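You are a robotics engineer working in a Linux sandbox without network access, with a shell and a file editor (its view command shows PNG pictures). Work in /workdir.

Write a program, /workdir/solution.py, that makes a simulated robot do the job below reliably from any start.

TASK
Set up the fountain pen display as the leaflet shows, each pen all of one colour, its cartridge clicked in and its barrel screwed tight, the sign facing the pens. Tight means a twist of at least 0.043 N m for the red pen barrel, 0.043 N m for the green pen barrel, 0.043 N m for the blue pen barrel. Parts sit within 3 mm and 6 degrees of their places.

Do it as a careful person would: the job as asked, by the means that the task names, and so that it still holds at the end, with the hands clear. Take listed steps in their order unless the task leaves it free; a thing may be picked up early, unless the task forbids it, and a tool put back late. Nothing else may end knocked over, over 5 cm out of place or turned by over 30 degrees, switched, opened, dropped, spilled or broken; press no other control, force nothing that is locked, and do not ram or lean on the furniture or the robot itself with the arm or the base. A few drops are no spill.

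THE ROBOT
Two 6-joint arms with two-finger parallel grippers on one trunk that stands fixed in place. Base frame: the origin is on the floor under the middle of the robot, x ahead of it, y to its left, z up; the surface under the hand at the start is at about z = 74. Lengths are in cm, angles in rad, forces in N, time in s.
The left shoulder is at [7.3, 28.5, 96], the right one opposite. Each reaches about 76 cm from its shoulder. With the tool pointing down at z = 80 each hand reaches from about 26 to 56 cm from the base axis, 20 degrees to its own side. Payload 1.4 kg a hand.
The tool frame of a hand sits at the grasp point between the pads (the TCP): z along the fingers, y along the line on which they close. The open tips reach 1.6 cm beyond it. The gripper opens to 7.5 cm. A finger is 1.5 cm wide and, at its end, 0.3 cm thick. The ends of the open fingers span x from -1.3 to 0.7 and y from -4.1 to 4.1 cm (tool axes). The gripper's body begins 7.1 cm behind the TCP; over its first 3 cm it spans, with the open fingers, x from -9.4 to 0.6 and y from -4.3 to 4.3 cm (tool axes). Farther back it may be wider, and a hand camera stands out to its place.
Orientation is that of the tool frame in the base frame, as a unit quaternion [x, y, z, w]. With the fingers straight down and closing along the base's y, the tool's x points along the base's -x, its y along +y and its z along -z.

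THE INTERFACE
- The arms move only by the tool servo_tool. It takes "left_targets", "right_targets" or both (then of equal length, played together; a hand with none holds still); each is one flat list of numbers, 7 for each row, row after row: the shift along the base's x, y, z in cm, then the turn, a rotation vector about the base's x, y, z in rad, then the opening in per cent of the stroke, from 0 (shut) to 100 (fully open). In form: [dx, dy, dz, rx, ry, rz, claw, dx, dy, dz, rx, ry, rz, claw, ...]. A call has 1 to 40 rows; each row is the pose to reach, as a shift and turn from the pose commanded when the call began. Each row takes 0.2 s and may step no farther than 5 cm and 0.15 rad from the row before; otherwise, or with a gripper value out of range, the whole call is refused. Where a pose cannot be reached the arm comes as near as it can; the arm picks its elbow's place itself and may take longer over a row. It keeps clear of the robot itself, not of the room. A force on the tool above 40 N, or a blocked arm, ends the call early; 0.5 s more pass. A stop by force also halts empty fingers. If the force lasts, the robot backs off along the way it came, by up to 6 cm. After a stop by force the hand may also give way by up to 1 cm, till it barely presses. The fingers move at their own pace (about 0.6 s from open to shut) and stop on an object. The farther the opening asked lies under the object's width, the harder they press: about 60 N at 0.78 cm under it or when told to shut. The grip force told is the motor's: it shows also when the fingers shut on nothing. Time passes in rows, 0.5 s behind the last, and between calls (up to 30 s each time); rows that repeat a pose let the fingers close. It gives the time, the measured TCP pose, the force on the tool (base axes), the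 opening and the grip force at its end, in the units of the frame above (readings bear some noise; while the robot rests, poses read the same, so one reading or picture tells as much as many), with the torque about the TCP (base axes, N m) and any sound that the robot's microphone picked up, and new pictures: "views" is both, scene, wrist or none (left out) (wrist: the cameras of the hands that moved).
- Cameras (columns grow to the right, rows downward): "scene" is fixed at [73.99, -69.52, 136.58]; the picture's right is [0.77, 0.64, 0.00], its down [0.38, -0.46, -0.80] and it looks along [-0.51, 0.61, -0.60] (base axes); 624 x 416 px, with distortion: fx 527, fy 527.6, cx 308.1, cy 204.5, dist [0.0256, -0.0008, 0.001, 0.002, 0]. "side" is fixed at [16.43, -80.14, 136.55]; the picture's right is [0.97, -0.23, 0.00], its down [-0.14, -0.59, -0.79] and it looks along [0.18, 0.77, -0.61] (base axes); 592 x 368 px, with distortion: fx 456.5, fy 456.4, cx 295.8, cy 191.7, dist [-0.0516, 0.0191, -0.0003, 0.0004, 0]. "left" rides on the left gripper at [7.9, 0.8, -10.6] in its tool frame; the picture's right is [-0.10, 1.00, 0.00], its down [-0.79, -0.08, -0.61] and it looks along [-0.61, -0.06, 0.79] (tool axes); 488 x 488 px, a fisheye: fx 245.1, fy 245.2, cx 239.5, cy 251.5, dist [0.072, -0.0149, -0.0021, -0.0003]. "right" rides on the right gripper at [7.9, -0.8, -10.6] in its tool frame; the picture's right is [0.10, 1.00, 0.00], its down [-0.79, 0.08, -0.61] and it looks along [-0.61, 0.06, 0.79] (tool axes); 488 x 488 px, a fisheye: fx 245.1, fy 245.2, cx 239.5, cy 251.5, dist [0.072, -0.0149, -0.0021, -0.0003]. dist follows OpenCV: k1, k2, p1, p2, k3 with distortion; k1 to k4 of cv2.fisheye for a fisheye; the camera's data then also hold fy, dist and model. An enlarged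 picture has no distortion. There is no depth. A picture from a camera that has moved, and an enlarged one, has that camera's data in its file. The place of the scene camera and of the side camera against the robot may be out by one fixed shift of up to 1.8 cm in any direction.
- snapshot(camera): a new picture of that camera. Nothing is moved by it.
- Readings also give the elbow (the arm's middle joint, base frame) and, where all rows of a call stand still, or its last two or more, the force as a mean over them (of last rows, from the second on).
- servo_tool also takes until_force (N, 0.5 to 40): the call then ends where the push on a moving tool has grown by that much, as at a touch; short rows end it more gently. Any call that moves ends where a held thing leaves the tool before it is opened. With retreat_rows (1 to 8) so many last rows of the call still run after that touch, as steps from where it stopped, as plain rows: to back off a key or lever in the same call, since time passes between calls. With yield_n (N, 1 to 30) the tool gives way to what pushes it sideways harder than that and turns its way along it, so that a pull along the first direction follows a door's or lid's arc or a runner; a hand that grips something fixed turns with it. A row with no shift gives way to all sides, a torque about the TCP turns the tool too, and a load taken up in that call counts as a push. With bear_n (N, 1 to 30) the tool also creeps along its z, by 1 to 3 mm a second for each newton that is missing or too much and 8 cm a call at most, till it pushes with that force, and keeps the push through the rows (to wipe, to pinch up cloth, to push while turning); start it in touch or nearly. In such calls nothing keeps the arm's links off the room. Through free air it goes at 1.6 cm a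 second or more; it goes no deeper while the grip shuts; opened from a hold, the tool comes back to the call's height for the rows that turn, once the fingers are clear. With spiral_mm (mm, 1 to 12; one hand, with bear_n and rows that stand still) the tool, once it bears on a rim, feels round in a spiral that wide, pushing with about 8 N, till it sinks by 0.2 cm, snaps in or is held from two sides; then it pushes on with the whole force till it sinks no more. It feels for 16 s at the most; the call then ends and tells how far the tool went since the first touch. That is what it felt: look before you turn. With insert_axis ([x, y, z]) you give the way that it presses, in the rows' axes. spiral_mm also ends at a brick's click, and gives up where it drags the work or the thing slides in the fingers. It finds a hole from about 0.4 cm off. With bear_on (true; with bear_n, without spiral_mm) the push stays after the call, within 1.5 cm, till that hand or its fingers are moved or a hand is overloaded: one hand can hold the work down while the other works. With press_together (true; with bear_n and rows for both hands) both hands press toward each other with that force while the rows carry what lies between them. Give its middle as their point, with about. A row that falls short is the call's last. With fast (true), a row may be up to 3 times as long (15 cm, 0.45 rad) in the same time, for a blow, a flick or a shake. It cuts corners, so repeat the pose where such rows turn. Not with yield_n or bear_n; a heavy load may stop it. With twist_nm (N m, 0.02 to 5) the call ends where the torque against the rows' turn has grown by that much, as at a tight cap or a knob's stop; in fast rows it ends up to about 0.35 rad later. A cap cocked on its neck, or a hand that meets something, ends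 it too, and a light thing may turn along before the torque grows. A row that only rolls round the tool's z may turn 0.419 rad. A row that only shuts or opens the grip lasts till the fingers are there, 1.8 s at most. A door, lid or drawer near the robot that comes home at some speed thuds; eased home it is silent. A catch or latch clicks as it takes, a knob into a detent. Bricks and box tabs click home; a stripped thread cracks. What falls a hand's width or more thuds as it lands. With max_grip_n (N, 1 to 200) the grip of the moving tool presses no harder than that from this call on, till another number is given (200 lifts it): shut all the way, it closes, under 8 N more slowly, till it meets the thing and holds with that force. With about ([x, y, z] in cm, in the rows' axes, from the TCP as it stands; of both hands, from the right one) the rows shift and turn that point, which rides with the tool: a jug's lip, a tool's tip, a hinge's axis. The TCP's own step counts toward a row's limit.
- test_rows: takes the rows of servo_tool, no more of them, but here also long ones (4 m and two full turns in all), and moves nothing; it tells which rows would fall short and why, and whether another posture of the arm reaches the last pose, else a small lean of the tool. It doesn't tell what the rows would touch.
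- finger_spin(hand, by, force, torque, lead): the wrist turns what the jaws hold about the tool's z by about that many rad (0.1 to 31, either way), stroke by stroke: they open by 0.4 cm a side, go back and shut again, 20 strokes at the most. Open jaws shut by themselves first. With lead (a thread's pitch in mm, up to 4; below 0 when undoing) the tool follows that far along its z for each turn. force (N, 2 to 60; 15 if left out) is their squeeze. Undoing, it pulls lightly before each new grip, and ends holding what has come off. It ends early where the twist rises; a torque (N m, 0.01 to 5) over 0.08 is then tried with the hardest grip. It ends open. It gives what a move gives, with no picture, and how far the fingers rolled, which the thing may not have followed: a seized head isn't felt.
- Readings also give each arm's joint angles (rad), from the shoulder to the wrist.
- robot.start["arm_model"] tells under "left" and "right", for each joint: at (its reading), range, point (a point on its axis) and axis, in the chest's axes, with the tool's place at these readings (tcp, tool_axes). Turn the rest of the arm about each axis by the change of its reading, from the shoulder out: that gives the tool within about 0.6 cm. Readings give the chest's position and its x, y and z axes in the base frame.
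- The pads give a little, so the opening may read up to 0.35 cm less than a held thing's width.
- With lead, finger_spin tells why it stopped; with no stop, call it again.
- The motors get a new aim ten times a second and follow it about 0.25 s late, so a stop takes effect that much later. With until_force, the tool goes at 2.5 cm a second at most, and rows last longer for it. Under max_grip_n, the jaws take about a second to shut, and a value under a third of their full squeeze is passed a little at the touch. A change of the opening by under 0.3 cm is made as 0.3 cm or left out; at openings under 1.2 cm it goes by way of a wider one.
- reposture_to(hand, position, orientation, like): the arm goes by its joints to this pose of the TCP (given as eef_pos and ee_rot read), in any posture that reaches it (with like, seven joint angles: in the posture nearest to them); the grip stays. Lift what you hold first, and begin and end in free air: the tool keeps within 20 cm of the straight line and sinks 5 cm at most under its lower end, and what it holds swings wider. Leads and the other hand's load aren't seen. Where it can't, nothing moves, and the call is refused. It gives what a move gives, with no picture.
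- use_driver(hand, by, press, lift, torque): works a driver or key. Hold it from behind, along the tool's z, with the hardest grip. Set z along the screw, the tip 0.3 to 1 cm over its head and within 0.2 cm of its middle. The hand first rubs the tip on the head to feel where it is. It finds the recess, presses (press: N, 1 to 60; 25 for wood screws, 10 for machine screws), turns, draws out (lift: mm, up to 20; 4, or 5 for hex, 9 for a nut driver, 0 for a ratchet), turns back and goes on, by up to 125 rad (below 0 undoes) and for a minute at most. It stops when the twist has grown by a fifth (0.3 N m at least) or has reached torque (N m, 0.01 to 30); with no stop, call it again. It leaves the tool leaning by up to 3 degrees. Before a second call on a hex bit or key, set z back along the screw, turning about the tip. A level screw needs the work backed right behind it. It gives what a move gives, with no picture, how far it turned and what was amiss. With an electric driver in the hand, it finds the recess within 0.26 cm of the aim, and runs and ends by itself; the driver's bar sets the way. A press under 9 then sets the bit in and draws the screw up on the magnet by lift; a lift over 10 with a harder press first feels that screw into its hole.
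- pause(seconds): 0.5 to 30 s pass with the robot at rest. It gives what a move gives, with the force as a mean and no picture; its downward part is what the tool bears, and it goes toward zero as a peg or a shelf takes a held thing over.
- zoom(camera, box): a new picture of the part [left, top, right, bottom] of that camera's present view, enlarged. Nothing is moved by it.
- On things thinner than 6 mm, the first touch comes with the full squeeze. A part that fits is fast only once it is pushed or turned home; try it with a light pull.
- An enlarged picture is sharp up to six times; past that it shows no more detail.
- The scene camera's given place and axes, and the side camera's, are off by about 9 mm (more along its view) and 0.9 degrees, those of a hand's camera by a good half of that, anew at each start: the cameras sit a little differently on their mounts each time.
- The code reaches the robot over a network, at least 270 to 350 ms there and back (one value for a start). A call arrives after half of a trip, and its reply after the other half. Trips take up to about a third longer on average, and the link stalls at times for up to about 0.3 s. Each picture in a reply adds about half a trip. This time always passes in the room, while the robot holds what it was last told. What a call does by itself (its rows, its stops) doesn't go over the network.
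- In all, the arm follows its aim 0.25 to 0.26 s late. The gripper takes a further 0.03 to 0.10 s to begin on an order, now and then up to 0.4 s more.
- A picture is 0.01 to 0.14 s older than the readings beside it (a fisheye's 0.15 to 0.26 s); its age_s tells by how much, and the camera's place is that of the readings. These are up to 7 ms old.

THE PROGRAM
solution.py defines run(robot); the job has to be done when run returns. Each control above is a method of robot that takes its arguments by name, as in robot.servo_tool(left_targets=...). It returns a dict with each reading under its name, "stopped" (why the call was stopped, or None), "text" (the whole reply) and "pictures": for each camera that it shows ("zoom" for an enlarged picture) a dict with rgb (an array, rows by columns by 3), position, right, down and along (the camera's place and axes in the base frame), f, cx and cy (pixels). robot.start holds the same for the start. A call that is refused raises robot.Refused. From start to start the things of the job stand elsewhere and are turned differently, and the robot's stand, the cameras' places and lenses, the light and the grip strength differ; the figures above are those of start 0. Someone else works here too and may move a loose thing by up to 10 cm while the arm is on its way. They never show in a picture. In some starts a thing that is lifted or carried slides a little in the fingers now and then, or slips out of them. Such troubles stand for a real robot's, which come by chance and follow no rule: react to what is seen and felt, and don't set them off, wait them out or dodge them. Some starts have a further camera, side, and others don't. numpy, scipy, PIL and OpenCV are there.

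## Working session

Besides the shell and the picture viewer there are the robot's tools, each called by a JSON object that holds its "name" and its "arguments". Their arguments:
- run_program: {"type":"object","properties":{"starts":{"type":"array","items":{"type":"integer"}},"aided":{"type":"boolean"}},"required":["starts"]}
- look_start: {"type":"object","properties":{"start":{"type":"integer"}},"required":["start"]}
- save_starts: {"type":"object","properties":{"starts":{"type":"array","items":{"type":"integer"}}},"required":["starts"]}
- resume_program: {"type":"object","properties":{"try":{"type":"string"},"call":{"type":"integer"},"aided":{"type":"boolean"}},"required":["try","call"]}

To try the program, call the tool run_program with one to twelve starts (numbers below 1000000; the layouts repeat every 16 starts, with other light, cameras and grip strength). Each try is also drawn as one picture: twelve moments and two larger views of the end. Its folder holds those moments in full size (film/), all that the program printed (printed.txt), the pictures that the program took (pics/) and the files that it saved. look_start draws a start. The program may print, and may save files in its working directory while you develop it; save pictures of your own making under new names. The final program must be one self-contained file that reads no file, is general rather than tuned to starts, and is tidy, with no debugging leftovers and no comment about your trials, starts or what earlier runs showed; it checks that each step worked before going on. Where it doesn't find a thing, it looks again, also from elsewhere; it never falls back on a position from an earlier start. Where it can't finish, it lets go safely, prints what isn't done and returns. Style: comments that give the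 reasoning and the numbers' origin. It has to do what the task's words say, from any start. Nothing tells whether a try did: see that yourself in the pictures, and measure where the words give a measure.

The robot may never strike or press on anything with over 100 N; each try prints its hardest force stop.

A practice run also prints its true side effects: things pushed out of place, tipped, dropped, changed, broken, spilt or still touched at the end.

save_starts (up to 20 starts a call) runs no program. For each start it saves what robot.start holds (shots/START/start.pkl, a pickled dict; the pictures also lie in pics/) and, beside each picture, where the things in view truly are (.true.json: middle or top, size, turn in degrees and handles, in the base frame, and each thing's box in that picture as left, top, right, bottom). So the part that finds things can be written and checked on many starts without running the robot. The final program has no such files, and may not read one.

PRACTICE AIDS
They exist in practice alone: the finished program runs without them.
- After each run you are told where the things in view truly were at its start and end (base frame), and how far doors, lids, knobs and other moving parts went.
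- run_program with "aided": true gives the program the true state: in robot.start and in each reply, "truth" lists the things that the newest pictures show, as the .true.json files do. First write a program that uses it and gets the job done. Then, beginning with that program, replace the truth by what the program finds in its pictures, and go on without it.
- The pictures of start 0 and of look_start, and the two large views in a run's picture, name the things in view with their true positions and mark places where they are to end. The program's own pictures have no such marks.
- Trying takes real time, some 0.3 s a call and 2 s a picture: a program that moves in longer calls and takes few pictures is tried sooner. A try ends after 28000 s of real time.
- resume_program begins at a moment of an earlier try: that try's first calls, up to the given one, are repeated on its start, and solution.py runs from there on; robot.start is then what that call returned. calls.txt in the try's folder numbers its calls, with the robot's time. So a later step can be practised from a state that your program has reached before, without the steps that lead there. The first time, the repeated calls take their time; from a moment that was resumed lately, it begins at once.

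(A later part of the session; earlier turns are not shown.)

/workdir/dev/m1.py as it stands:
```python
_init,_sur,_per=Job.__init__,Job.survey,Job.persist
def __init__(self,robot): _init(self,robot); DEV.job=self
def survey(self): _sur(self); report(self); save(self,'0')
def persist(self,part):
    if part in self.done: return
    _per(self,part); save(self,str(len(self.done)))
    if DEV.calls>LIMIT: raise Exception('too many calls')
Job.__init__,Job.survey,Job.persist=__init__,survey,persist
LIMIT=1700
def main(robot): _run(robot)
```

```bash
cd /workdir && wc -l src/*.py && cat build.sh && cat src/85_job.py
```

```text
   150 src/10_geom.py
    88 src/20_kin.py
   314 src/30_vision.py
    85 src/35_belief.py
   155 src/38_hand.py
   416 src/40_things.py
   240 src/50_arm.py
   307 src/60_world.py
   302 src/70_plan.py
   234 src/75_look.py
   362 src/80_skills.py
   176 src/85_job.py
  2829 total
#!/bin/bash
# ./build.sh            -> final program;  ./build.sh dev/m1.py -> with hooks and that main
cd /workdir; cat src/*.py > solution.py
[ -n "$1" ] && cat dev/hooks.py $1 >> solution.py
python -c "import ast;ast.parse(open('solution.py').read())" && wc -l solution.py


# ----------------------------------------------------------------------------------------------
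# The job, in the leaflet's order: nib units, cartridges, barrels, then the sign and the ink.
# ----------------------------------------------------------------------------------------------


class Job(Hands):
    def __init__(self, robot):
        super().__init__(robot)
        self.done = []

    def stages(self):
        """The far pens come first, so that no hand has to reach over a finished one."""
        world = self.world
        colours = sorted(COLOURS, key=lambda colour: -min(
            norm(world.nibs[colour].seats()[0][:3, 3] - arm.chain.base[:3, 3]) for arm in world.arms))
        return [[parts[colour] for colour in colours]
                for parts in (world.nibs, world.cartridges, world.barrels)] + [[world.sign], [world.bottle]]

    def inspect(self, arm, part, height=0.0):
        """See that a part sits in its place, `height` over its seat.

        One camera cannot tell a shift along its line of sight. But in the mouth of its seat a part
        has next to no room sideways, which leaves only its height to be judged.
        """
        world, seat = self.world, part.seat @ shift(z=height) @ spin(2, 2 * math.pi * part.turned / part.fold)
        world.put(part, part.base, seat, carried(shift(z=-part.close_fit), variances(0.04, 0.04, 0.4, 0.025, 0.025, 0.03)))
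        if isinstance(part, Sign):
            self.look_from_afar(part)
        self.sight(arm, part, True)
        off, lean = part.offset(), lean_of(inv(part.place()) @ part.pose())
        raised = part.base.offset()[2] if isinstance(part.base, Nib) else 0
        if norm(off[:2]) > 0.3 or off[2] + raised > height + 0.2 or lean > 5.5 * DEG:
            raise Trouble(f"the {part.name} does not sit right")
        world.put(part, part.base, seat, variances(0.02, 0.02, 0.02, 0.01, 0.01, 0.03))

    def press_in(self, arm, part):
        self.push_home(arm, part)
        self.world.attach(part, part.base)
        self.let_go(arm)
        self.rise(arm, part)
        self.inspect(arm, part)
        # One that has twice taken more than its catch can need had snapped in unheard.
        if isinstance(part, Cartridge) and not part.clicked and part.pressed < 2:
            raise Trouble(f"the {part.name} does not click in")

    def install(self, part):
        """Take a part on from wherever it has got to."""
        if not part.known:
            raise OutOfReach(f"cannot find the {part.name}")
        if part.lies() or not (isinstance(part, Rod) and part.parent is part.base and norm(part.offset()) < part.entry + 0.5):
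            arm = self.fetch(part)
            self.set_in(arm, part)
            self.press_in(arm, part)
        elif not (isinstance(part, Barrel) and part.offset()[2] < 0.3):
            # It is not lifted again, as it may already hold on to what it stands in.
            plan = self.planner.fetching(part)
            if plan is None:
                raise OutOfReach(f"no hand can get at the {part.name}")
            arm, _, grip, _ = plan
            self.reach_for(*plan)
            self.shut_on(arm, part, grip)
            self.settle(arm, part)
            self.press_in(arm, part)
        if isinstance(part, Barrel):
            self.inspect(self.screw(part), part, -part.THREAD)

    def back_off(self, arm):
        """Get a hand out of whatever it was at, opening it first if it holds nothing."""
        arm.read(self.world.robot.pause(seconds=0.5))
        if arm.held is not None and (arm.gap < 0.15 or arm.held.parent is not arm):
            if arm.held.parent is arm:
                self.world.attach(arm.held, None)
            arm.held = None
        # Lifted, a cartridge or barrel that has gone in would take the nib unit along.
        if isinstance(arm.held, Tube) and arm.held.sunk():
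            self.world.attach(arm.held, arm.held.base)
            arm.held = None
        if arm.held is None and arm.opening == 0:
            arm.grip(arm.gap + 1.2)
        # What it seemed to sag may have been a push from something in its way.
        here, arm.sag = arm.pose(), np.zeros(6)
        up, back = shift(z=5) @ here, here @ shift(z=-5)
        ways = [up, back] if here[2, 3] < TABLE + 18 and self.world.other(arm).held is None else [back, shift(z=3) @ back]
        for goal in ways + [shift(z=2.5) @ here @ shift(z=-2.5), up, shift(x=3) @ up]:
            if arm.solve(goal)[1] > 0 and arm.can_follow(arm.line(goal)):
                return arm.move(goal, 0.5)

    def free_hands(self, keep=None):
        """Draw both hands back, and put down what they hold except `keep`."""
        for arm in sorted(self.world.arms, key=lambda arm: arm.held is not None):
            if not self.parked(arm):
                self.back_off(arm)
        for arm in self.world.arms:
            if arm.held not in (None, keep):
                self.lay_down(arm)

    def recover(self, part, attempt):
        """After a trouble: free the hands, and find out anew where the blocks and the part are."""
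        world = self.world
        # A fresh grip may help, but a cartridge that is put down may roll, and the sign would fall flat.
        regrip = attempt == {Nib: 2, Barrel: 3, Bottle: 3, Cartridge: 4}.get(type(part))
        self.free_hands(None if regrip else part)
        for block in world.blocks():
            self.track(block)
        if attempt == 3:
            for arm in world.arms:
                arm.unsettle(0.5)
                self.calibrate(arm)
        if part.parent in world.arms:
            self.check_hold(part.parent)
        else:
            # A part that no search has found may still be where it was last seen.
            part.known = part.middle()[2] > TABLE + 0.1
            if not (part.known and self.sees(part)):
                self.find([part])

    def try_to(self, step, *arguments):
        """Do a step. Returns the trouble that it ran into, if any."""
        try:
            step(*arguments)
        except (Trouble, self.world.robot.Refused) as trouble:
            print(f"Trouble: {trouble}.")
            return trouble
        return None

    def persist(self, part):
        """Install a part, unless it is done or what must go in before it is not."""
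        if part in self.done or not set(self.planner.bases(part)[1:]) <= {self.world.stand, *self.done}:
            return
        for attempt in range(7):
            trouble = attempt and self.try_to(self.recover, part, attempt) or self.try_to(self.install, part)
            if trouble is None:
                self.done.append(part)
            if trouble is None or attempt and isinstance(trouble, OutOfReach):
                break
        self.planner.tried.clear()
        if trouble is not None:
            self.try_to(self.free_hands)

    def review(self):
        """See once more that nothing has been knocked out of its place since, and mend it if so."""
        world = self.world
        self.track(world.stand)
        for part in (*world.barrels.values(), world.sign, world.bottle):
            if part in self.done and not (self.seen_anyhow(part) or self.sees(part)):
                self.done.remove(part)
                self.find([part])
                self.persist(part)

    def work(self):
        world = self.world
        if all(self.try_to(self.survey) for _ in range(3)):
            return
        for stage in self.stages():
            # A part may get free, or in reach, once the others of its stage are out of the way.
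            for part in stage * 2:
                self.persist(part)
            for part in stage:
                # Only the sign itself can be left to bar the way to a nib unit.
                if isinstance(part, Nib) and part not in self.done and norm(part.middle() - world.sign.middle()) < 16:
                    self.persist(world.sign)
                    self.persist(part)
        self.try_to(self.review)


def run(robot):
    job = Job(robot)
    job.work()
    for arm in job.world.arms:
        if arm.held is not None:
            job.try_to(job.lay_down, arm)
        job.try_to(job.park, arm)
    left = [thing.name for thing in job.world.things if isinstance(thing, Part) and thing not in job.done]
    print("Not done: " + ", ".join(left) + "." if left else "The display is set up.")
```

```bash
cd /workdir && cat src/80_skills.py
```

```text
# ----------------------------------------------------------------------------------------------
# Picking parts up, passing them from hand to hand, and setting them in place.
# ----------------------------------------------------------------------------------------------


class Hands(Lookout):
    def close_in(self, arm, goal, back, look, within):
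        """Bring the tool to goal(), which shifts as look() improves the belief."""
        for attempt in range(4):
            target = goal()
            arm.come_down(target, back)
            if attempt and (arm.pose() - target)[:3, 3] @ unit(back) > 1.1:
                raise Trouble(f"something is in the way of the {arm.name} hand")
            look()
            miss = goal()[:3, 3] - arm.pose()[:3, 3]
            along = miss @ unit(back)
            if norm(miss - along * unit(back)) < within and abs(along) < 0.3:
                return
        if norm(miss) > 0.6:
            raise Trouble(f"the {arm.name} hand does not get to where it aims")

    def insist_on(self, arm, part, wide=False):
        """Look at a part with the hand's camera, first with the block that it stands in if `wide`.
        It must not be missing."""
        block = [part.parent] if wide and isinstance(part.parent, Thing) else []
        if self.look(arm, block + [part], margin=7.0 if block else 2.0)[-1] is False and not self.seen_anyhow(part):
            raise Trouble(f"the {part.name} is not where it was")

    def shut_on(self, arm, part, grip):
        """Grip a part, and take it to lie between the pads."""
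        arm.grip(0, 15 if grip.makeshift else part.squeeze)
        if not -0.4 < arm.gap - grip.width < (1.0 if grip.makeshift else 0.3):
            raise Trouble(f"the {arm.name} hand shut to {arm.gap:.2f} cm on the {part.name}")
        T = inv(arm.pose()) @ part.pose()
        T = about(PAD, pose(swing(T[:3, :3] @ part.face(T[1, :3], grip.width), EY))) @ T
        T[1, 3] = 0
        arm.held, roll = part, 0.1 if part.lies() else 0.02
        self.world.put(part, arm, T, np.zeros((6, 6)))
        self.world.belief.loosen(part.node, part.play(0.12) + variances(0, 0, 0, 0, 0, roll))

    def let_go(self, arm, spare=1.4):
        arm.held = None
        arm.grip(arm.gap + spare)

    def reach_for(self, arm, part, grip, opening):
        """Bring the open fingers down round a part. Returns how far up they are free of it again."""
        def goal(height):
            return shift(z=height) @ self.planner.open_pose(part, grip, opening)

        self.park(self.world.other(arm))
        arm.opening, planned = opening, goal(0)
        over = part.corners()[:, 2].max() + 0.4 + lowest_tip(planned, opening, -EZ)
        self.travel(arm, arm.solve(goal(over + 3.5))[0])
        self.insist_on(arm, part, wide=True)
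        if (part.parent is None and norm((goal(0) - planned)[:3, 3]) > 0.25
                and np.isinf(self.planner.rate_picks(arm, part, [grip], opening)[0])):
            raise Trouble(f"seen from near, the {part.name} needs another grip")
        self.planner.tried.append((arm, planned))
        self.close_in(arm, lambda: goal(over), 1.6 * EZ, lambda: self.insist_on(arm, part), (opening - grip.span) / 6)
        if part.lies():
            # The table sets the depth: the fingertips rest on it with about a newton.
            arm.move(shift(z=-0.4) @ part.grip_frame() @ grip.entry, 0.4, free=False)
        else:
            arm.move(goal(0), 0.5)
        return over

    def pick(self, arm, part, grip, opening):
        """Pick a part up from where it rests."""
        over = self.reach_for(arm, part, grip, opening)
        self.shut_on(arm, part, grip)
        arm.move(shift(z=over + 2.5) @ arm.pose(), 0.5)
        self.check_hold(arm)

    def rise(self, arm, part):
        """Take the open fingers up off a part."""
        here = arm.pose()
        height = part.corners()[:, 2].max() + 1.5 + lowest_tip(here, arm.gap, -EZ)
        # Stretched out, the arm may be able to rise only as it draws back.
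        goals = [shift(*-back * unit(here[:2, 2]), height) @ here for back in (0, 1.5, 3)]
        arm.move(goals[0] if arm.solve(goals[0])[1] > 0 else max(goals, key=lambda goal: arm.solve(goal)[1]), 0.5)

    def check_hold(self, arm):
        """See how a part lies in the hand, as it may have slid."""
        part = arm.held
        if arm.gap < 0.15:
            raise Trouble(f"the {part.name} has slipped out of the hand")
        self.world.belief.loosen(part.node, part.play(0.05))
        self.insist_on(arm, part)
        if isinstance(part, Sign):
            self.look_from_afar(part)

    def look_from_afar(self, sign):
        """A hand's camera sees the sign edge on, which leaves much to the fixed cameras."""
        for eye in self.world.fixed:
            self.look(eye, [sign], margin=3.0)

    def hand_over(self, giver, part, wanted):
        """Pass a part to the other hand, in a grip of the `wanted` kinds. False if the hands find no way to meet."""
        taker, planner = self.world.other(giver), self.planner
        meetings = planner.meetings(part.node.value, giver.gap, part, wanted)
        self.park(taker)
        for angles, grip in itertools.islice(planner.handovers(giver, part, part.node.value, giver.gap, meetings), 0, 120, 15):
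            def goal(back):
                return part.pose() @ grip.T @ shift(z=-back)

            self.travel(giver, angles)
            planner.tried.append((giver, giver.pose()))
            self.check_hold(giver)
            taker.opening = grip.width + 1.4
            over = 0.4 + lowest_tip(grip.T, 0, -EZ) + part.boxes[-1][2][2]
            close, room = taker.solve(np.array([goal(back) for back in np.linspace(over + 4, -0.5, 4)]))
            # The part may have been seen to lie otherwise than was planned.
            if room.min() > 0 and planner.clearance(taker, close, taker.opening, planner.obstacles(), None, True).min() > 1:
                way = self.way(taker, close[0])
                if taker.can_follow(np.vstack([way, close])):
                    break
        else:
            return False
        taker.follow(way)
        self.check_hold(giver)
        self.insist_on(taker, part)
        self.close_in(taker, lambda: goal(over), -1.6 * goal(0)[:3, 2], lambda: self.insist_on(taker, part), 0.15)
        self.close_in(taker, lambda: goal(0), -(over + 0.6) * goal(0)[:3, 2], lambda: self.insist_on(taker, part), 0.12)
        self.shut_on(taker, part, grip)
        self.let_go(giver, 1.0)
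        giver.move(giver.pose() @ shift(z=-5), 0.5)
        self.check_hold(taker)
        return True

    def lay_down(self, arm):
        """Put what a hand holds on a free part of the table."""
        part = arm.held
        self.park(self.world.other(arm))
        self.travel(arm, arm.solve(shift(z=4) @ self.planner.free_place(arm, part))[0])
        self.check_hold(arm)
        arm.move(shift(z=TABLE - 0.3 - part.corners()[:, 2].min()) @ arm.pose(), 0.4, free=False)
        self.let_go(arm)
        self.world.attach(part, None)
        self.rise(arm, part)
        if not (part.rest and self.sees(part)):
            self.find([part])

    def fetch(self, part):
        """Get a part into a hand that can set it in place. Returns that arm."""
        world, planner = self.world, self.planner
        for _ in range(5):
            if part.parent not in world.arms:
                plan = planner.fetching(part) if part.known else None
                if plan is None:
                    raise OutOfReach(f"no hand can get at the {part.name}")
                self.pick(*plan)
                if plan[2].makeshift:
                    self.lay_down(part.parent)
                    continue
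            arm = part.parent
            if part.held_by_end() and planner.best_seat(arm, part) is not None:
                return arm
            if not (self.hand_over(arm, part, planner.placings(world.other(arm), part))
                    or self.hand_over(arm, part, {grip.kind: grip.cost for grip in part.passing_grips})):
                if isinstance(part, Sign):  # lying flat, it could not be picked up again
                    break
                self.lay_down(arm)
        raise Trouble(f"no hand gets a good hold of the {part.name}")

    def sight(self, arm, part, wide):
        """See a held part and its seat together."""
        world = self.world
        things = [world.stand] + [thing for thing in self.planner.bases(part)[1:] if thing is not world.stand] + [part]
        points = np.vstack([part.corners(), apply(part.place(), part.entry * EZ)])
        seen = self.look(arm, things, points, 6.0 if wide else 2.0)
        if seen[0] is False:
            raise Trouble("the stand is not where it was")
        if seen[-1] is False and not self.seen_anyhow(part):
            raise Trouble(f"the {part.name} is not where it was")
        if wide:
            for eye in world.fixed:
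                self.look(eye, things, points, 4.0)

    def set_in(self, arm, part):
        """Lower a held part into its seat, as far as it goes lightly."""
        self.park(self.world.other(arm))
        if not part.turn_for(self.planner.best_seat(arm, part)):
            raise Trouble(f"the {arm.name} hand cannot set the {part.name} in place")
        self.planner.tried.append((arm, part.tool_over(0)))
        self.travel(arm, arm.solve(part.tool_over(part.clear + 2.5))[0])
        self.check_hold(arm)
        self.sight(arm, part, True)
        if isinstance(part, Rod):
            part.clicked, part.turns_made = False, 0.0
            self.land(arm, part)
            self.settle(arm, part)
        else:
            self.slide_in(arm, part)

    def land(self, arm, rod):
        """Bring a rod down on the rim of its close fit, or with luck into that."""
        self.close_in(arm, lambda: rod.tool_over(rod.clear + 0.5), 1.5 * EZ, lambda: self.sight(arm, rod, True), 0.12)
        if isinstance(rod, Barrel):
            # With the cartridge inside it there is no room to swerve.
            arm.move(rod.tool_over(rod.clear - 0.9), 0.3, free=False)
            if rod.offset()[2] > rod.clear - 0.4:
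                raise Trouble(f"the {rod.name} rests on the cartridge")
            arm.move(rod.tool_over(rod.entry - 0.2), 0.3, free=False)
            return
        if rod.clear > rod.entry:
            self.close_in(arm, lambda: rod.tool_over(rod.entry + 0.4), 1.3 * EZ, lambda: self.sight(arm, rod, False), 0.08)
        # Held up by the rim, a tilted hand slides off sideways, so it is aimed only just under it.
        arm.come_down(rod.tool_over(rod.entry - 0.2), 1.4 * EZ, free=False)

    def probe(self, arm, rod):
        """Press lightly, and see whether a rod has gone in past the rim."""
        arm.press([1, 2, 3, 3], rod.pose()[:3, 3])
        self.world.belief.loosen(rod.node, rod.play(0.04))
        self.sight(arm, rod, True)
        if abs(rod.offset()[2] - rod.entry) < 0.25:
            self.world.touch(rod, rod.entry - 0.03)
        return rod.sunk()

    def settle(self, arm, rod):
        """A rod's chamfer catches from about a millimetre off, which is as well as the arm can aim.
        So it is worked about on the rim, under two newtons, till it drops in."""
        aim = np.zeros(2)
        for attempt in itertools.count():
            if self.probe(arm, rod):
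                return
            off = rod.offset()
            if attempt == 7 or norm(off[:2]) > 0.7 or off[2] > rod.entry + 0.5:
                raise Trouble(f"the {rod.name} does not go into its place")
            if isinstance(rod, Barrel):
                self.scrub(arm, rod, attempt)
            elif isinstance(rod, Cartridge) and attempt % 2:
                self.land(arm, rod)
            elif not (isinstance(rod, Nib) and attempt % 2 and self.wriggle(arm, rod)):
                # Where the last aim has left it shows how far the hand falls beside its aim.
                aim = np.clip(aim - 0.6 * off[:2], -0.4, 0.4)
                self.stir(arm, rod, aim, off)

    @staticmethod
    def stir(arm, rod, aim, off):
        """Three turns of a spiral that starts on the side where the rod stands and ends at the aim."""
        part = np.linspace(0, 1, 31)[1:]
        angle, radius = 6 * math.pi * part + math.atan2(off[1], off[0]), 0.28 * np.minimum(4 * part, 4 * (1 - part) / 3)
        arm.push_along(np.array([shift(*aim + r * np.array([math.cos(a), math.sin(a)])) @ rod.tool_over(off[2])
                                 for a, r in zip(angle, radius)]), -2 * EZ, rod.pose()[:3, 3])

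    @staticmethod
    def scrub(arm, barrel, attempt):
        """The cartridge inside a barrel keeps it within 2 mm of the middle. Pushed to and fro against
        that, each time along another line, it passes over the middle."""
        part, T = np.linspace(0, 1, 37)[1:], barrel.tool_over(barrel.offset()[2])
        angle = 2.1 * np.floor(2.999 * part) + 0.5 * attempt
        ways = np.sin(6 * math.pi * part)[:, None] * np.c_[np.cos(angle), np.sin(angle), np.zeros(len(part))]
        arm.push_along(np.array([shift(*0.3 * way) @ T for way in ways]), 1.5 * ways - 2 * EZ, barrel.pose()[:3, 3])

    def wriggle(self, arm, nib):
        """A hexagon has five degrees of play. On the rim it is turned to and fro till it drops, in
        steps so short that it is not wrenched once it has. Tells whether it seems to have."""
        start, point, last = arm.pose(), nib.pose()[:3, 3], 0
        arm.grip(0, 25)
        for angle in (7, 14, 21, 7, -7, -14, -21, -7):
            poses = about(point, spin(2, np.linspace(last, angle, 5)[1:] * DEG)) @ start
            if np.isfinite(self.planner.rate(arm, poses, arm.gap, 0.1, self.planner.bases(nib))).all():
                arm.push_along(poses, -2.5 * EZ, point)
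                last = angle
                if nib.offset()[2] < nib.entry - 0.3:
                    return True
        return False

    def slide_in(self, arm, part):
        """A square part has half a millimetre of play and no chamfer. So it leans, dips one corner
        well inside the hole, slides that against the two walls, and is stood up along them."""
        def goal(way, height, inset, leans):
            corner = np.r_[way * part.boxes[0][2][:2], 0]
            lean = spin(2, way[0] * way[1] * leans[2]) @ spin(0, -way[1] * leans[0]) @ spin(1, way[0] * leans[1])
            return part.place() @ shift(*-way * inset, height) @ about(corner, lean) @ inv(part.node.value)

        def cost(way):
            T = goal(way, part.entry - 0.5, part.inset, part.leans)
            return self.planner.rate(arm, T[None], arm.gap, 2, self.planner.bases(part))[0]

        ways = sorted(map(np.array, itertools.product((-1, 1), repeat=2)), key=cost)
        for way in ([way for way in ways if cost(way) <= cost(ways[0]) + 1.5] * 4)[:4]:
            def hover():
                return goal(way, part.entry + 0.5, part.inset, part.leans)

            self.close_in(arm, hover, 1.5 * EZ, lambda: self.sight(arm, part, True), 0.12)
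            arm.come_down(goal(way, part.entry - 0.25, part.inset, part.leans), 1.4 * EZ, free=False)
            # Each stage: rows, depth, what is left of the inset (x, y) and of the leans, force (x, y, down).
            stages = np.array([(0, 0.25, 1, 1, 1, 1, 1, 0, 0, 0), (3, 0.3, 1, 1, 1, 1, 1, 0, 0, 1.5),
                               (7, 0.5, 1, 0, 1, 1, 0, 0, 2.5, 1.5), (6, 0.6, 0, 0, 0.6, 1, 0, 3, 2, 1.5),
                               (7, part.entry, 0, 0, 0.2, 0, 0, 2, 1, 3), (5, part.entry, 0, 0, 0, 0, 0, 0, 0, 4)])
            rows, place = np.cumsum(stages[:, 0]), part.place()
            steps = np.column_stack([np.interp(np.arange(1, rows[-1] + 1), rows, column) for column in stages.T[1:]])
            arm.push_along(np.array([goal(way, part.entry - s[0], s[1:3] * part.inset, s[3:6] * part.leans) for s in steps]),
                           steps[:, 6:] * np.r_[way, -1] @ place[:3, :3].T, place[:3, 3])
            arm.press([3, 1, 0], place[:3, 3])
            self.world.belief.loosen(part.node, part.play(0.15))
            self.sight(arm, part, True)
            heights = apply(inv(part.place()) @ part.pose(), rectangle(0, 0, 0, *part.boxes[0][2][:2]))[:, 2]
            if heights.max() < 0.6:
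                return
            arm.move(shift(z=part.entry + 1) @ arm.pose(), 0.4)
            self.check_hold(arm)
        raise Trouble(f"the {part.name} does not go into its place")

    def push_home(self, arm, part):
        """Press a part down in its seat: a cartridge ever harder till it snaps in (at 5 to 25 N)."""
        point, force, around = part.pose()[:3, 3], 5, self.planner.obstacles(self.planner.bases(part))
        arm.press([3, 4, force, force], point)
        # The wrist bends under the push, which must not bring the hand down on anything.
        while (isinstance(part, Cartridge) and not part.clicked and force < 30
               and self.planner.clearance(arm, arm.angles()[None], arm.gap, around)[0] > 0.2):
            force += 2.5
            arm.press([force - 1, force], point)
            part.pressed += force >= 30
        arm.press(np.r_[np.arange(force, 0, -3.0), 0, 0], point)

    def screw(self, barrel):
        """Screw a barrel tight in strokes about its axis, as few places let a hand stand upright.
        Returns the arm that did it."""
        nib = barrel.base

        def axis():
            return barrel.seats()[0] @ shift(z=-barrel.THREAD / 2)

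        def sweep(a, b, step):
            part = np.linspace(0, 1, 4 + int(abs(b - a) / (step * DEG)))[1:]
            return axis() @ spin(2, a + (b - a) * (0.5 * part + 0.25 * (1 - np.cos(math.pi * part)))) @ grip.T

        def heading():
            return last + wrap(yaw_of(inv(axis()) @ arm.pose() @ inv(grip.T)) - last - 2) + 2

        arc = self.planner.arc(barrel, axis())
        if arc is None:
            raise Trouble(f"no hand can turn the {barrel.name}")
        arm, grip, first, last = arc
        self.world.put(barrel, nib, inv(nib.pose()) @ axis(), barrel.play(0.1))
        self.reach_for(arm, barrel, Grip(spin(2, first) @ grip.T, grip.width, 0), grip.width + 1.4)
        # The stop lies at nearly twice the 0.043 N m asked for. The joints' friction can set it off too,
        # so it counts only at the thread's end, and must come in two strokes running. Under 20 N
        # the pads slip at about 0.14 N m, well before the nib unit is wrenched round in its socket.
        stops, barrel.turns_made = 0, min(barrel.turns_made, 2.9)
        while stops < 2 or barrel.turns_made < 3.1:
            if barrel.turns_made > 6:
                raise Trouble(f"the {barrel.name} does not get tight")
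            if arm.opening == 0:
                arm.grip(grip.width + 1.4)
                arm.follow(arm.solve(sweep(heading(), first, 6))[0])
            arm.grip(0, 20 if barrel.turns_made < 3.7 else 28)
            if abs(arm.gap - grip.width) > 0.3:
                raise Trouble(f"the {barrel.name} is not between the fingers")
            stop = {"twist_nm": 0.08} if barrel.turns_made + (first - last) / (2 * math.pi) > 2.8 else {}
            arm.push_along(sweep(first, last, 5), -2 * EZ, axis()[:3, 3], **stop)
            stops = stops + 1 if arm.reply["stopped"] else 0
            barrel.turns_made += max((first - heading()) / (2 * math.pi), 0.02)
        # The nib unit has been turned to the end of its five degrees of play, and is eased off that.
        arm.follow(arm.solve(sweep(heading(), heading() + 5 * DEG, 2))[0], free=False)
        self.let_go(arm)
        self.rise(arm, barrel)
        return arm
```

```bash
cd /workdir && cat src/70_plan.py
```

```text
# ----------------------------------------------------------------------------------------------
# Planning: which poses are free, and how to get from one to another.
# ----------------------------------------------------------------------------------------------

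TABLE_TOP = [(HERE, (5, -90, 60), (110, 90, TABLE))]
# The robot's deck, post and shoulders, as large as its own guard takes them to be.
TRUNK = [(HERE, (-20, -45, 77), (16.8, 45, 87)), (HERE, (-6, -5, 87), (5, 5, 150)),
         (HERE, (0, 23, 87), (13, 37, 100)), (HERE, (0, -37, 87), (13, -23, 100))]
UPPER_ARM = len(LIMBS[1])
ALL_LIMBS = sum(map(len, LIMBS.values()))


def ball_gaps(a, a_radii, b, b_radii):
    """The least gap between two sets of balls, or between stacks of such sets."""
    a, b = (np.asarray(p - (40, 0, 90), np.float32) for p in (a, b))
    square = (a * a).sum(-1)[..., :, None] + (b * b).sum(-1)[..., None, :] - 2 * a @ np.swapaxes(b, -1, -2)
    return (np.sqrt(np.maximum(square, 0)) - np.float32(a_radii[:, None] + b_radii)).min(axis=(-1, -2))


def load_balls(thing, T):
    """Balls that fill a thing held at T in the tool frame."""
    balls = np.vstack([fill(low, high, max(1.3, np.subtract(high, low).min() / 2.1)) for _, low, high in thing.boxes])
    return np.c_[apply(T, balls[:, :3]), balls[:, 3]]


class Planner:
    def __init__(self, world):
        self.world, self.random, self.unexplored = world, np.random.default_rng(0), []
        self.tried = []  # (arm, tool pose): after a trouble, other poses are preferred to these

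    def obstacles(self, ignore=(), table=TABLE_TOP):
        things = self.world.known([*ignore, *(arm.held for arm in self.world.arms)])
        return Boxes(table + TRUNK + self.unexplored + [box for thing in things for box in thing.placed_boxes()])

    def load(self, arm):
        return None if arm.held is None else load_balls(arm.held, arm.held.node.value)

    def clearance(self, arm, angles, gap, boxes, load=None, alone=False):
        """How far the arm stays from the boxes, from itself and from the other arm, for each posture."""
        centres, radii = arm.balls(angles, gap, load)
        room = (boxes.distance(centres[:, :-UPPER_ARM]) - radii[:-UPPER_ARM]).min(axis=1)
        # The camera and what the hand holds can swing against the arm's own long links.
        own = ball_gaps(centres[:, :-ALL_LIMBS - 7], radii[:-ALL_LIMBS - 7], centres[:, -UPPER_ARM - 2:], radii[-UPPER_ARM - 2:])
        own = np.minimum(own, ball_gaps(centres[:, -ALL_LIMBS - 5:-ALL_LIMBS - 4], radii[-ALL_LIMBS - 5:-ALL_LIMBS - 4],
                                        centres[:, -ALL_LIMBS + 2:], radii[-ALL_LIMBS + 2:]))
        room = np.minimum(room, own + 1.0)
        if not alone:
            other = self.world.other(arm)
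            room = np.minimum(room, ball_gaps(centres, radii, *other.balls(other.angles(), other.gap, self.load(other))))
        return room

    def rate(self, arm, poses, gap, lift, touched, spare=0.02):
        """A cost for working at each tool pose, coming down on it from `lift` above; infinite where
        the joints have not `spare` rad left. The hand may come close to the table and to `touched`."""
        stations = [arm.solve(shift(z=height) @ poses) for height in np.linspace(0, lift, 2 + int(lift / 3))]
        room = np.minimum(stations[0][1], np.min([room for _, room in stations[1:]], axis=0) + 0.02)
        cost, ok = np.full(len(poses), np.inf), room > spare
        if ok.any():
            centres, radii = arm.balls(stations[0][0][ok], gap)
            close = Boxes(TABLE_TOP + [box for thing in touched[1:] for box in thing.placed_boxes()])
            ok[ok] = (close.distance(centres) - radii).min(axis=1) > 0
        if ok.any():
            boxes = self.obstacles(touched, [])
            clear = np.min([self.clearance(arm, angles[ok], gap, boxes, None, True) for angles, _ in stations], axis=0)
            # The last bit of room is dear, since a part never lies in the hand quite as planned.
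            cost[ok] = np.where(clear > 0, np.interp(room[ok], (-0.05, 0.08, 0.2), (9, 1, 0))
                                + np.interp(clear, (0, 0.3, 0.6, 1), (4.5, 1, 0.3, 0)), np.inf)
        return cost + self.staleness(arm, poses)

    def staleness(self, arm, poses):
        """A cost for tool poses that are like one that has been tried."""
        return sum(1.2 * np.exp(-np.square((poses - T)[:, :3] / (0.5, 0.5, 0.5, 4)).sum(axis=(1, 2)))
                   for used, T in self.tried if used is arm)

    def rate_picks(self, arm, part, grips, opening):
        touched = [part] + ([] if part.parent is None else [part.parent])
        poses = np.array([self.open_pose(part, grip, opening) for grip in grips])
        # A hand that cannot see the part on its way down may miss it by a centimetre.
        blind = self.obstacles([part], []).hide((shift(z=3) @ poses @ arm.mount.value)[:, :3, 3], part.middle(), -0.1)
        return self.rate(arm, poses, opening, 5, touched) + 3 * blind

    def picks(self, arm, part):
        """The best way to pick a part up in each kind of grip, as (cost, grip, opening to come with), best first."""
        grips, found = part.pick_grips(), {}
        # Where a wall is near, the fingers come with less to spare, at the risk of brushing the part.
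        for (spare, risk), span in itertools.product(((1.5, 0), (0.9, 0.6), (0.5, 1.6)), {grip.span for grip in grips}):
            some = [grip for grip in grips if grip.span == span and found.get(grip.kind, (np.inf,))[0] > grip.cost + risk + 0.3]
            if some:
                for grip, cost in zip(some, self.rate_picks(arm, part, some, span + spare)):
                    if cost + grip.cost + risk < found.get(grip.kind, (np.inf,))[0]:
                        found[grip.kind] = (cost + grip.cost + risk, grip, span + spare)
        return sorted(found.values(), key=lambda pick: pick[0])

    @staticmethod
    def open_pose(part, grip, opening):
        """The tool's pose for a grip while the fingers are still open: one may rest on the table."""
        T, floor = part.grip_frame() @ grip.entry, top_of(part.parent if part.lies() else None)
        return shift(z=max(0, floor + 0.05 + lowest_tip(T, opening, -EZ))) @ T

    def bases(self, part):
        """The part, and what it stands on and in once it is in place."""
        inside = [self.world.cartridges[part.colour]] if isinstance(part, Barrel) else []
        return [part, part.base, self.world.stand] + inside

    def placings(self, arm, part):
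        """For each kind of grip with which the arm can set a part in place, the cost of that."""
        best = {}
        for width in {grip.width for grip in part.grips}:
            grips = [grip for grip in part.grips if grip.width == width]
            poses = part.seats()[0] @ np.array([grip.T for grip in grips])
            for grip, cost in zip(grips, self.rate(arm, poses, width + 1, part.clear + 2.5, self.bases(part))):
                if cost + grip.cost < best.get(grip.kind, np.inf):
                    best[grip.kind] = cost + grip.cost
        return best

    def best_seat(self, arm, part):
        """Which of its like seats the held part can best be set in, or None."""
        poses = part.seats() @ inv(part.node.value)
        cost = self.rate(arm, poses, arm.gap + 1, part.clear + 2.5, self.bases(part), -0.015)
        cost += 0.3 * np.square(arm.solve(poses)[0][:, 4:] * (2, 1)).sum(axis=1)
        return int(cost.argmin()) if np.isfinite(cost.min()) else None

    def arc(self, barrel, axis):
        """The widest arc through which a hand can turn a barrel about an upright axis, or None:
        (arm, grip, heading to start from, heading to end at)."""
        arcs = []
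        for arm, grip in itertools.product(self.world.arms, barrel.turning_grips):
            away = apply(inv(axis), arm.chain.base[:3, 3])
            headings = math.atan2(-away[1], -away[0]) + np.arange(-150, 151, 5) * DEG
            costs = self.rate(arm, axis @ spin(2, headings) @ grip.T, grip.width + 1.4, 5, self.bases(barrel))
            for first, count in itertools.product(range(len(costs)), range(4, 31)):
                some = costs[first:first + count + 1]
                if len(some) > count:
                    arcs.append((30 / count + some.max() + 0.5 * grip.cost, arm, grip, headings[first + count], headings[first]))
        cost, *best = min(arcs, key=lambda arc: arc[0])
        return best if np.isfinite(cost) else None

    def meetings(self, held, gap, part, wanted):
        """The grips of the `wanted` kinds, with their costs, by which a part held at `held` in one
        hand can be taken by the other."""
        own, found = hand_balls(gap + 0.8), []
        for grip in part.grips + part.passing_grips:
            beside = held @ grip.T
            # The robot's own guard keeps hands apart that point nearly the same way.
            if grip.kind in wanted and (beside[2, 2] < math.cos(80 * DEG) or norm(beside[:3, 3]) > 8):
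                balls = hand_balls(grip.width + 1.2)
                way = np.array([beside @ shift(z=-back) for back in (0, 2, 5)])
                clear = ball_gaps(apply(way, balls[:, :3]), balls[:, 3], own[:, :3], own[:, 3]).min()
                if clear > 0.2:
                    found.append((wanted[grip.kind] + 2 * max(1.2 - clear, 0) + max(beside[2, 2] + 0.1, 0), grip))
        return sorted(found, key=lambda meeting: meeting[0])

    def fetching(self, part):
        """The best way to pick a part up so that it can be set in place: by this hand, by the other
        one, or after a change of grip. (arm, part, grip, opening), or None."""
        plans, placings = [], {arm: self.placings(arm, part) for arm in self.world.arms}
        for arm in self.world.arms:
            picks = self.picks(arm, part)
            plans += [(cost + placings[arm][grip.kind] - grip.cost / 2, arm, part, grip, opening)
                      for cost, grip, opening in picks if grip.kind in placings[arm]]
            for cost, grip, opening in picks:
                best = min([plan[0] for plan in plans], default=np.inf)
                if cost + 2 > best:
                    break
                if grip.makeshift or part.passing_grips:
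                    plans.append((cost + (5 if grip.makeshift else 14), arm, part, grip, opening))
                meetings = [] if grip.makeshift else self.meetings(inv(grip.T), grip.width, part, placings[self.world.other(arm)])
                if meetings and cost + 2 + meetings[0][0] < best:
                    # So large a part leaves the hands few places to meet, and a slide in the fingers may spoil those.
                    count = len(list(itertools.islice(self.handovers(arm, part, inv(grip.T), grip.width, meetings), 60))
                                ) if isinstance(part, Sign) else 60
                    if count:
                        plans.append((cost + 2 + meetings[0][0] + (60 - count) / 20, arm, part, grip, opening))
        return min(plans, key=lambda plan: plan[0])[1:] if plans else None

    def free_place(self, arm, part):
        """A tool pose at which the held part rests on bare table, as nearly as the hand lets it."""
        x, y, yaw, roll, lean = grid(np.arange(32, 57, 6), arm.chain.base[1, 3] + np.arange(-32, 17, 6),
                                     *[np.arange(8) * math.pi / 4] * 2, np.array([0, 15, 30, 50, 90]) * DEG)
        poses = spin(2, yaw) @ spin(1, -lean) @ pose(part.resting(0, 0, 0)[:3, :3]) @ spin(2, roll)
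        corners = apply(poses, np.vstack([box_corners(low, high) for _, low, high in part.boxes]))
        poses[:, :3, 3] = np.c_[x, y, np.full(len(x), TABLE)] - np.c_[corners.mean(axis=1)[:, :2], corners[..., 2].min(axis=1)]
        tools = poses @ inv(part.node.value)
        around = self.obstacles(table=[]).distance(np.c_[x, y, np.full(len(x), TABLE + 1)])
        cost = (3 * np.abs(lean - part.rest) + np.maximum(8 - around, 0) + 2 * np.maximum(9 - self.world.inland(x, y), 0)
                + 0.02 * np.abs(y - arm.chain.base[1, 3]) + 0.08 * np.abs(x - 40))
        for some in np.array_split(np.argsort(cost), 24):
            total = cost[some] + self.rate(arm, tools[some], arm.gap + 1.4, 4, [part])
            if np.isfinite(total.min()):
                return tools[some[total.argmin()]]
        raise Trouble(f"no place to put the {part.name} down")

    def handovers(self, giver, part, held, gap, meetings):
        """Where the hands can meet: yields the giver's angles and the taker's grip, best first."""
        if not meetings:
            return
        taker, meetings, load = self.world.other(giver), meetings[:60], load_balls(part, held)
        beside = np.array([held @ grip.T for _, grip in meetings])
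        x, y, z, heading, tilt, roll = grid((31, 38, 44, 50), (-10, 0, 10), (82, 88, 94, 100), np.arange(-90, 91, 22.5) * DEG,
                                            np.arange(-15, 91, 15) * DEG, np.arange(-90, 91, 30) * DEG)
        poses = placed(aimed(heading + np.arctan2(y - giver.chain.base[1, 3], x - 6), tilt) @ spin(2, roll), np.c_[x, y, z])
        angles, room = giver.solve(poses)
        poses, angles, room = (v[room > 0.12] for v in (poses, angles, room))
        boxes, options = self.obstacles([part]), []
        # Should the part fall, it is to fall only a little way, and on bare table.
        below = self.obstacles([part], []).distance(poses[:, :3, 3] * (1, 1, 0) + (0, 0, TABLE + 1))
        given = (np.maximum(0.3 - room, 0) * 4 + 0.05 * (poses[:, 2, 3] - 82) + 0.08 * np.maximum(6 - below, 0)
                 + 0.15 * np.maximum(7 - self.world.inland(*poses[:, :2, 3].T), 0) + self.staleness(giver, poses))
        for k, (cost, _) in enumerate(meetings):
            room = np.minimum(taker.solve(poses @ beside[k])[1], taker.solve(poses @ beside[k] @ shift(z=-6))[1])
            total = np.where(room > 0.1, cost + given + np.maximum(0.3 - room, 0) * 4, np.inf)
            options += [(total[n], n, k) for n in np.argsort(total)[:150] if np.isfinite(total[n])]
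        options.sort()
        for first in range(0, len(options), 60):
            _, n, k = (np.array(v) for v in zip(*options[first:first + 60]))
            back = giver.solve(poses[n] @ shift(z=-4))[0]
            ok = np.minimum(self.clearance(giver, angles[n], gap + 1.5, boxes, load, True),
                            self.clearance(giver, back, gap + 1.5, boxes, None, True)) > 1.5
            mine, my_radii = giver.balls(angles[n], gap, load)
            for distance in (0, 6):
                q = taker.solve(poses[n] @ beside[k] @ shift(z=-distance))[0]
                theirs, radii = taker.balls(q, 3.0)
                ok &= self.clearance(taker, q, 3.0, boxes, None, True) > 1.5
                # The robot's guard goes by the joints' readings, which are some centimetres out.
                ok &= (Boxes(TRUNK).distance(taker.balls(taker.readings(q, 2), 3.0)[0][:, :-UPPER_ARM])
                       - radii[:-UPPER_ARM]).min(axis=1) > 3
                ok &= ball_gaps(mine[:, -ALL_LIMBS:], radii[-ALL_LIMBS:], theirs, radii) > 2.5
                ok &= ball_gaps(theirs[:, -ALL_LIMBS:], radii[-ALL_LIMBS:], mine, my_radii) > 2.5
            for a, b in zip(n[ok], k[ok]):
                yield angles[a], meetings[b][1]

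    def route(self, arm, goal):
        """Postures between which the joints can sweep freely, ending at the goal."""
        boxes, load, start = self.obstacles(), self.load(arm), arm.angles()
        gap = max(arm.gap, arm.opening)
        ends = self.clearance(arm, np.array([start, goal]), gap, boxes, load)
        tips = arm.chain.fk(np.array([start, goal]))
        stops = [start, goal]
        for T, way in itertools.product(tips, ((0, 0, 4), (0, 0, 9))):
            for back in (0, 4, 9):
                angles, room = arm.solve(shift(*way) @ T @ shift(z=-back))
                stops += [angles] if room > 0 else []
        for margin, extra in ((2.0, 25), (1.2, 90), (0.5, 200)):
            spots = self.random.uniform((24, -45, 86), (52, 45, 106), (8 * extra, 3))
            angles, room = arm.solve(placed(aimed(*self.random.uniform((-2.6, -0.2), (2.6, 0.9), (8 * extra, 2)).T), spots))
            nodes = np.vstack([stops, angles[room > 0.05][:extra]])
            nodes = np.vstack([nodes[:2], nodes[2:][self.clearance(arm, nodes[2:], gap, boxes, load) > margin]])

            def free(a, b):
                path = np.linspace(a, b, 3 + int(np.abs(b - a) @ (50, 40, 35, 25, 20, 10) / 1.6))
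                # Close to its ends a route need be no freer than they are.
                away = np.linalg.norm(arm.chain.fk(path)[:, None, :3, 3] - tips[:, :3, 3], axis=2)
                need = np.minimum(margin, (ends - 0.1 + 0.15 * away).min(axis=1))
                return bool(np.all(self.clearance(arm, path, gap, boxes, load) >= need))

            length = np.abs(nodes[:, None] - nodes) @ (3, 2, 2, 1, 1, 0.6) + 0.3
            checked = set()
            for _ in range(4 * extra):
                before = dijkstra(length, indices=1, return_predecessors=True)[1]
                if before[0] < 0:
                    break
                way = [0]
                while way[-1] != 1:
                    way.append(before[way[-1]])
                for a, b in zip(way, way[1:]):
                    if (a, b) not in checked and not free(nodes[a], nodes[b]):
                        length[a, b] = length[b, a] = np.inf
                        break
                    checked.add((a, b))
                else:
                    return nodes[way]
        raise Trouble(f"no free way for the {arm.name} arm")

    def viewpoint(self, arm, point, ignore=(), distance=22, unlike=(), lowest=0, steep=False, bent=False):
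        """Angles from which the hand's camera sees a point, or None.

        The view should be near, steep, and from another side than the directions in `unlike`.
        With `bent` the elbow is well bent, so that the joints' errors are easy to tell apart.
        """
        heading, tilt, far, slant = grid(np.arange(-170, 171, 20) * DEG, np.arange(-15, 61, 15) * DEG,
                                         distance * np.array([1, 1.3, 1.7, 2.2]), (-0.35, 0.05))
        R = aimed(heading, tilt)
        # The point is to lie ahead of the fingertips in the picture, where no part of the hand is.
        ray = unit(np.c_[slant, np.zeros(len(slant)), np.ones(len(slant))])
        poses = placed(R, point - np.einsum("nij,nj->ni", R[:, :3, :3], arm.mount.value[:3, 3] + far[:, None] * ray))
        angles, room = arm.solve(poses)
        sight = np.einsum("nij,nj->ni", R[:, :3, :3], ray)
        cost = far / distance + slant + 3 * np.maximum(0.3 - room, 0) + 0.12 * np.abs(angles - arm.angles()).sum(axis=1)
        cost += 6 * (sight[:, 2] + 1) if steep else 2 * np.maximum(sight[:, 2] + 0.8, 0)
        cost += 20 * bent * np.maximum(0.95 - angles[:, 2] - arm.chain.bend, 0)
        for direction in unlike:
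            cost += 6 * np.maximum(sight @ direction - 0.7, 0)
        boxes = self.obstacles()
        hiding = Boxes(TRUNK + [box for thing in self.world.known(ignore) for box in thing.placed_boxes()])
        order = [k for k in np.argsort(cost) if room[k] > 0.03 and poses[k, 2, 3] > lowest and sight[k, 2] < -0.35][:120]
        if order:
            for k, clear in zip(order, self.clearance(arm, angles[order], arm.gap, boxes, self.load(arm))):
                if clear > 2 and not hiding.hide(point[None], point - far[k] * sight[k], 0.2)[0]:
                    return angles[k]
        return None
```

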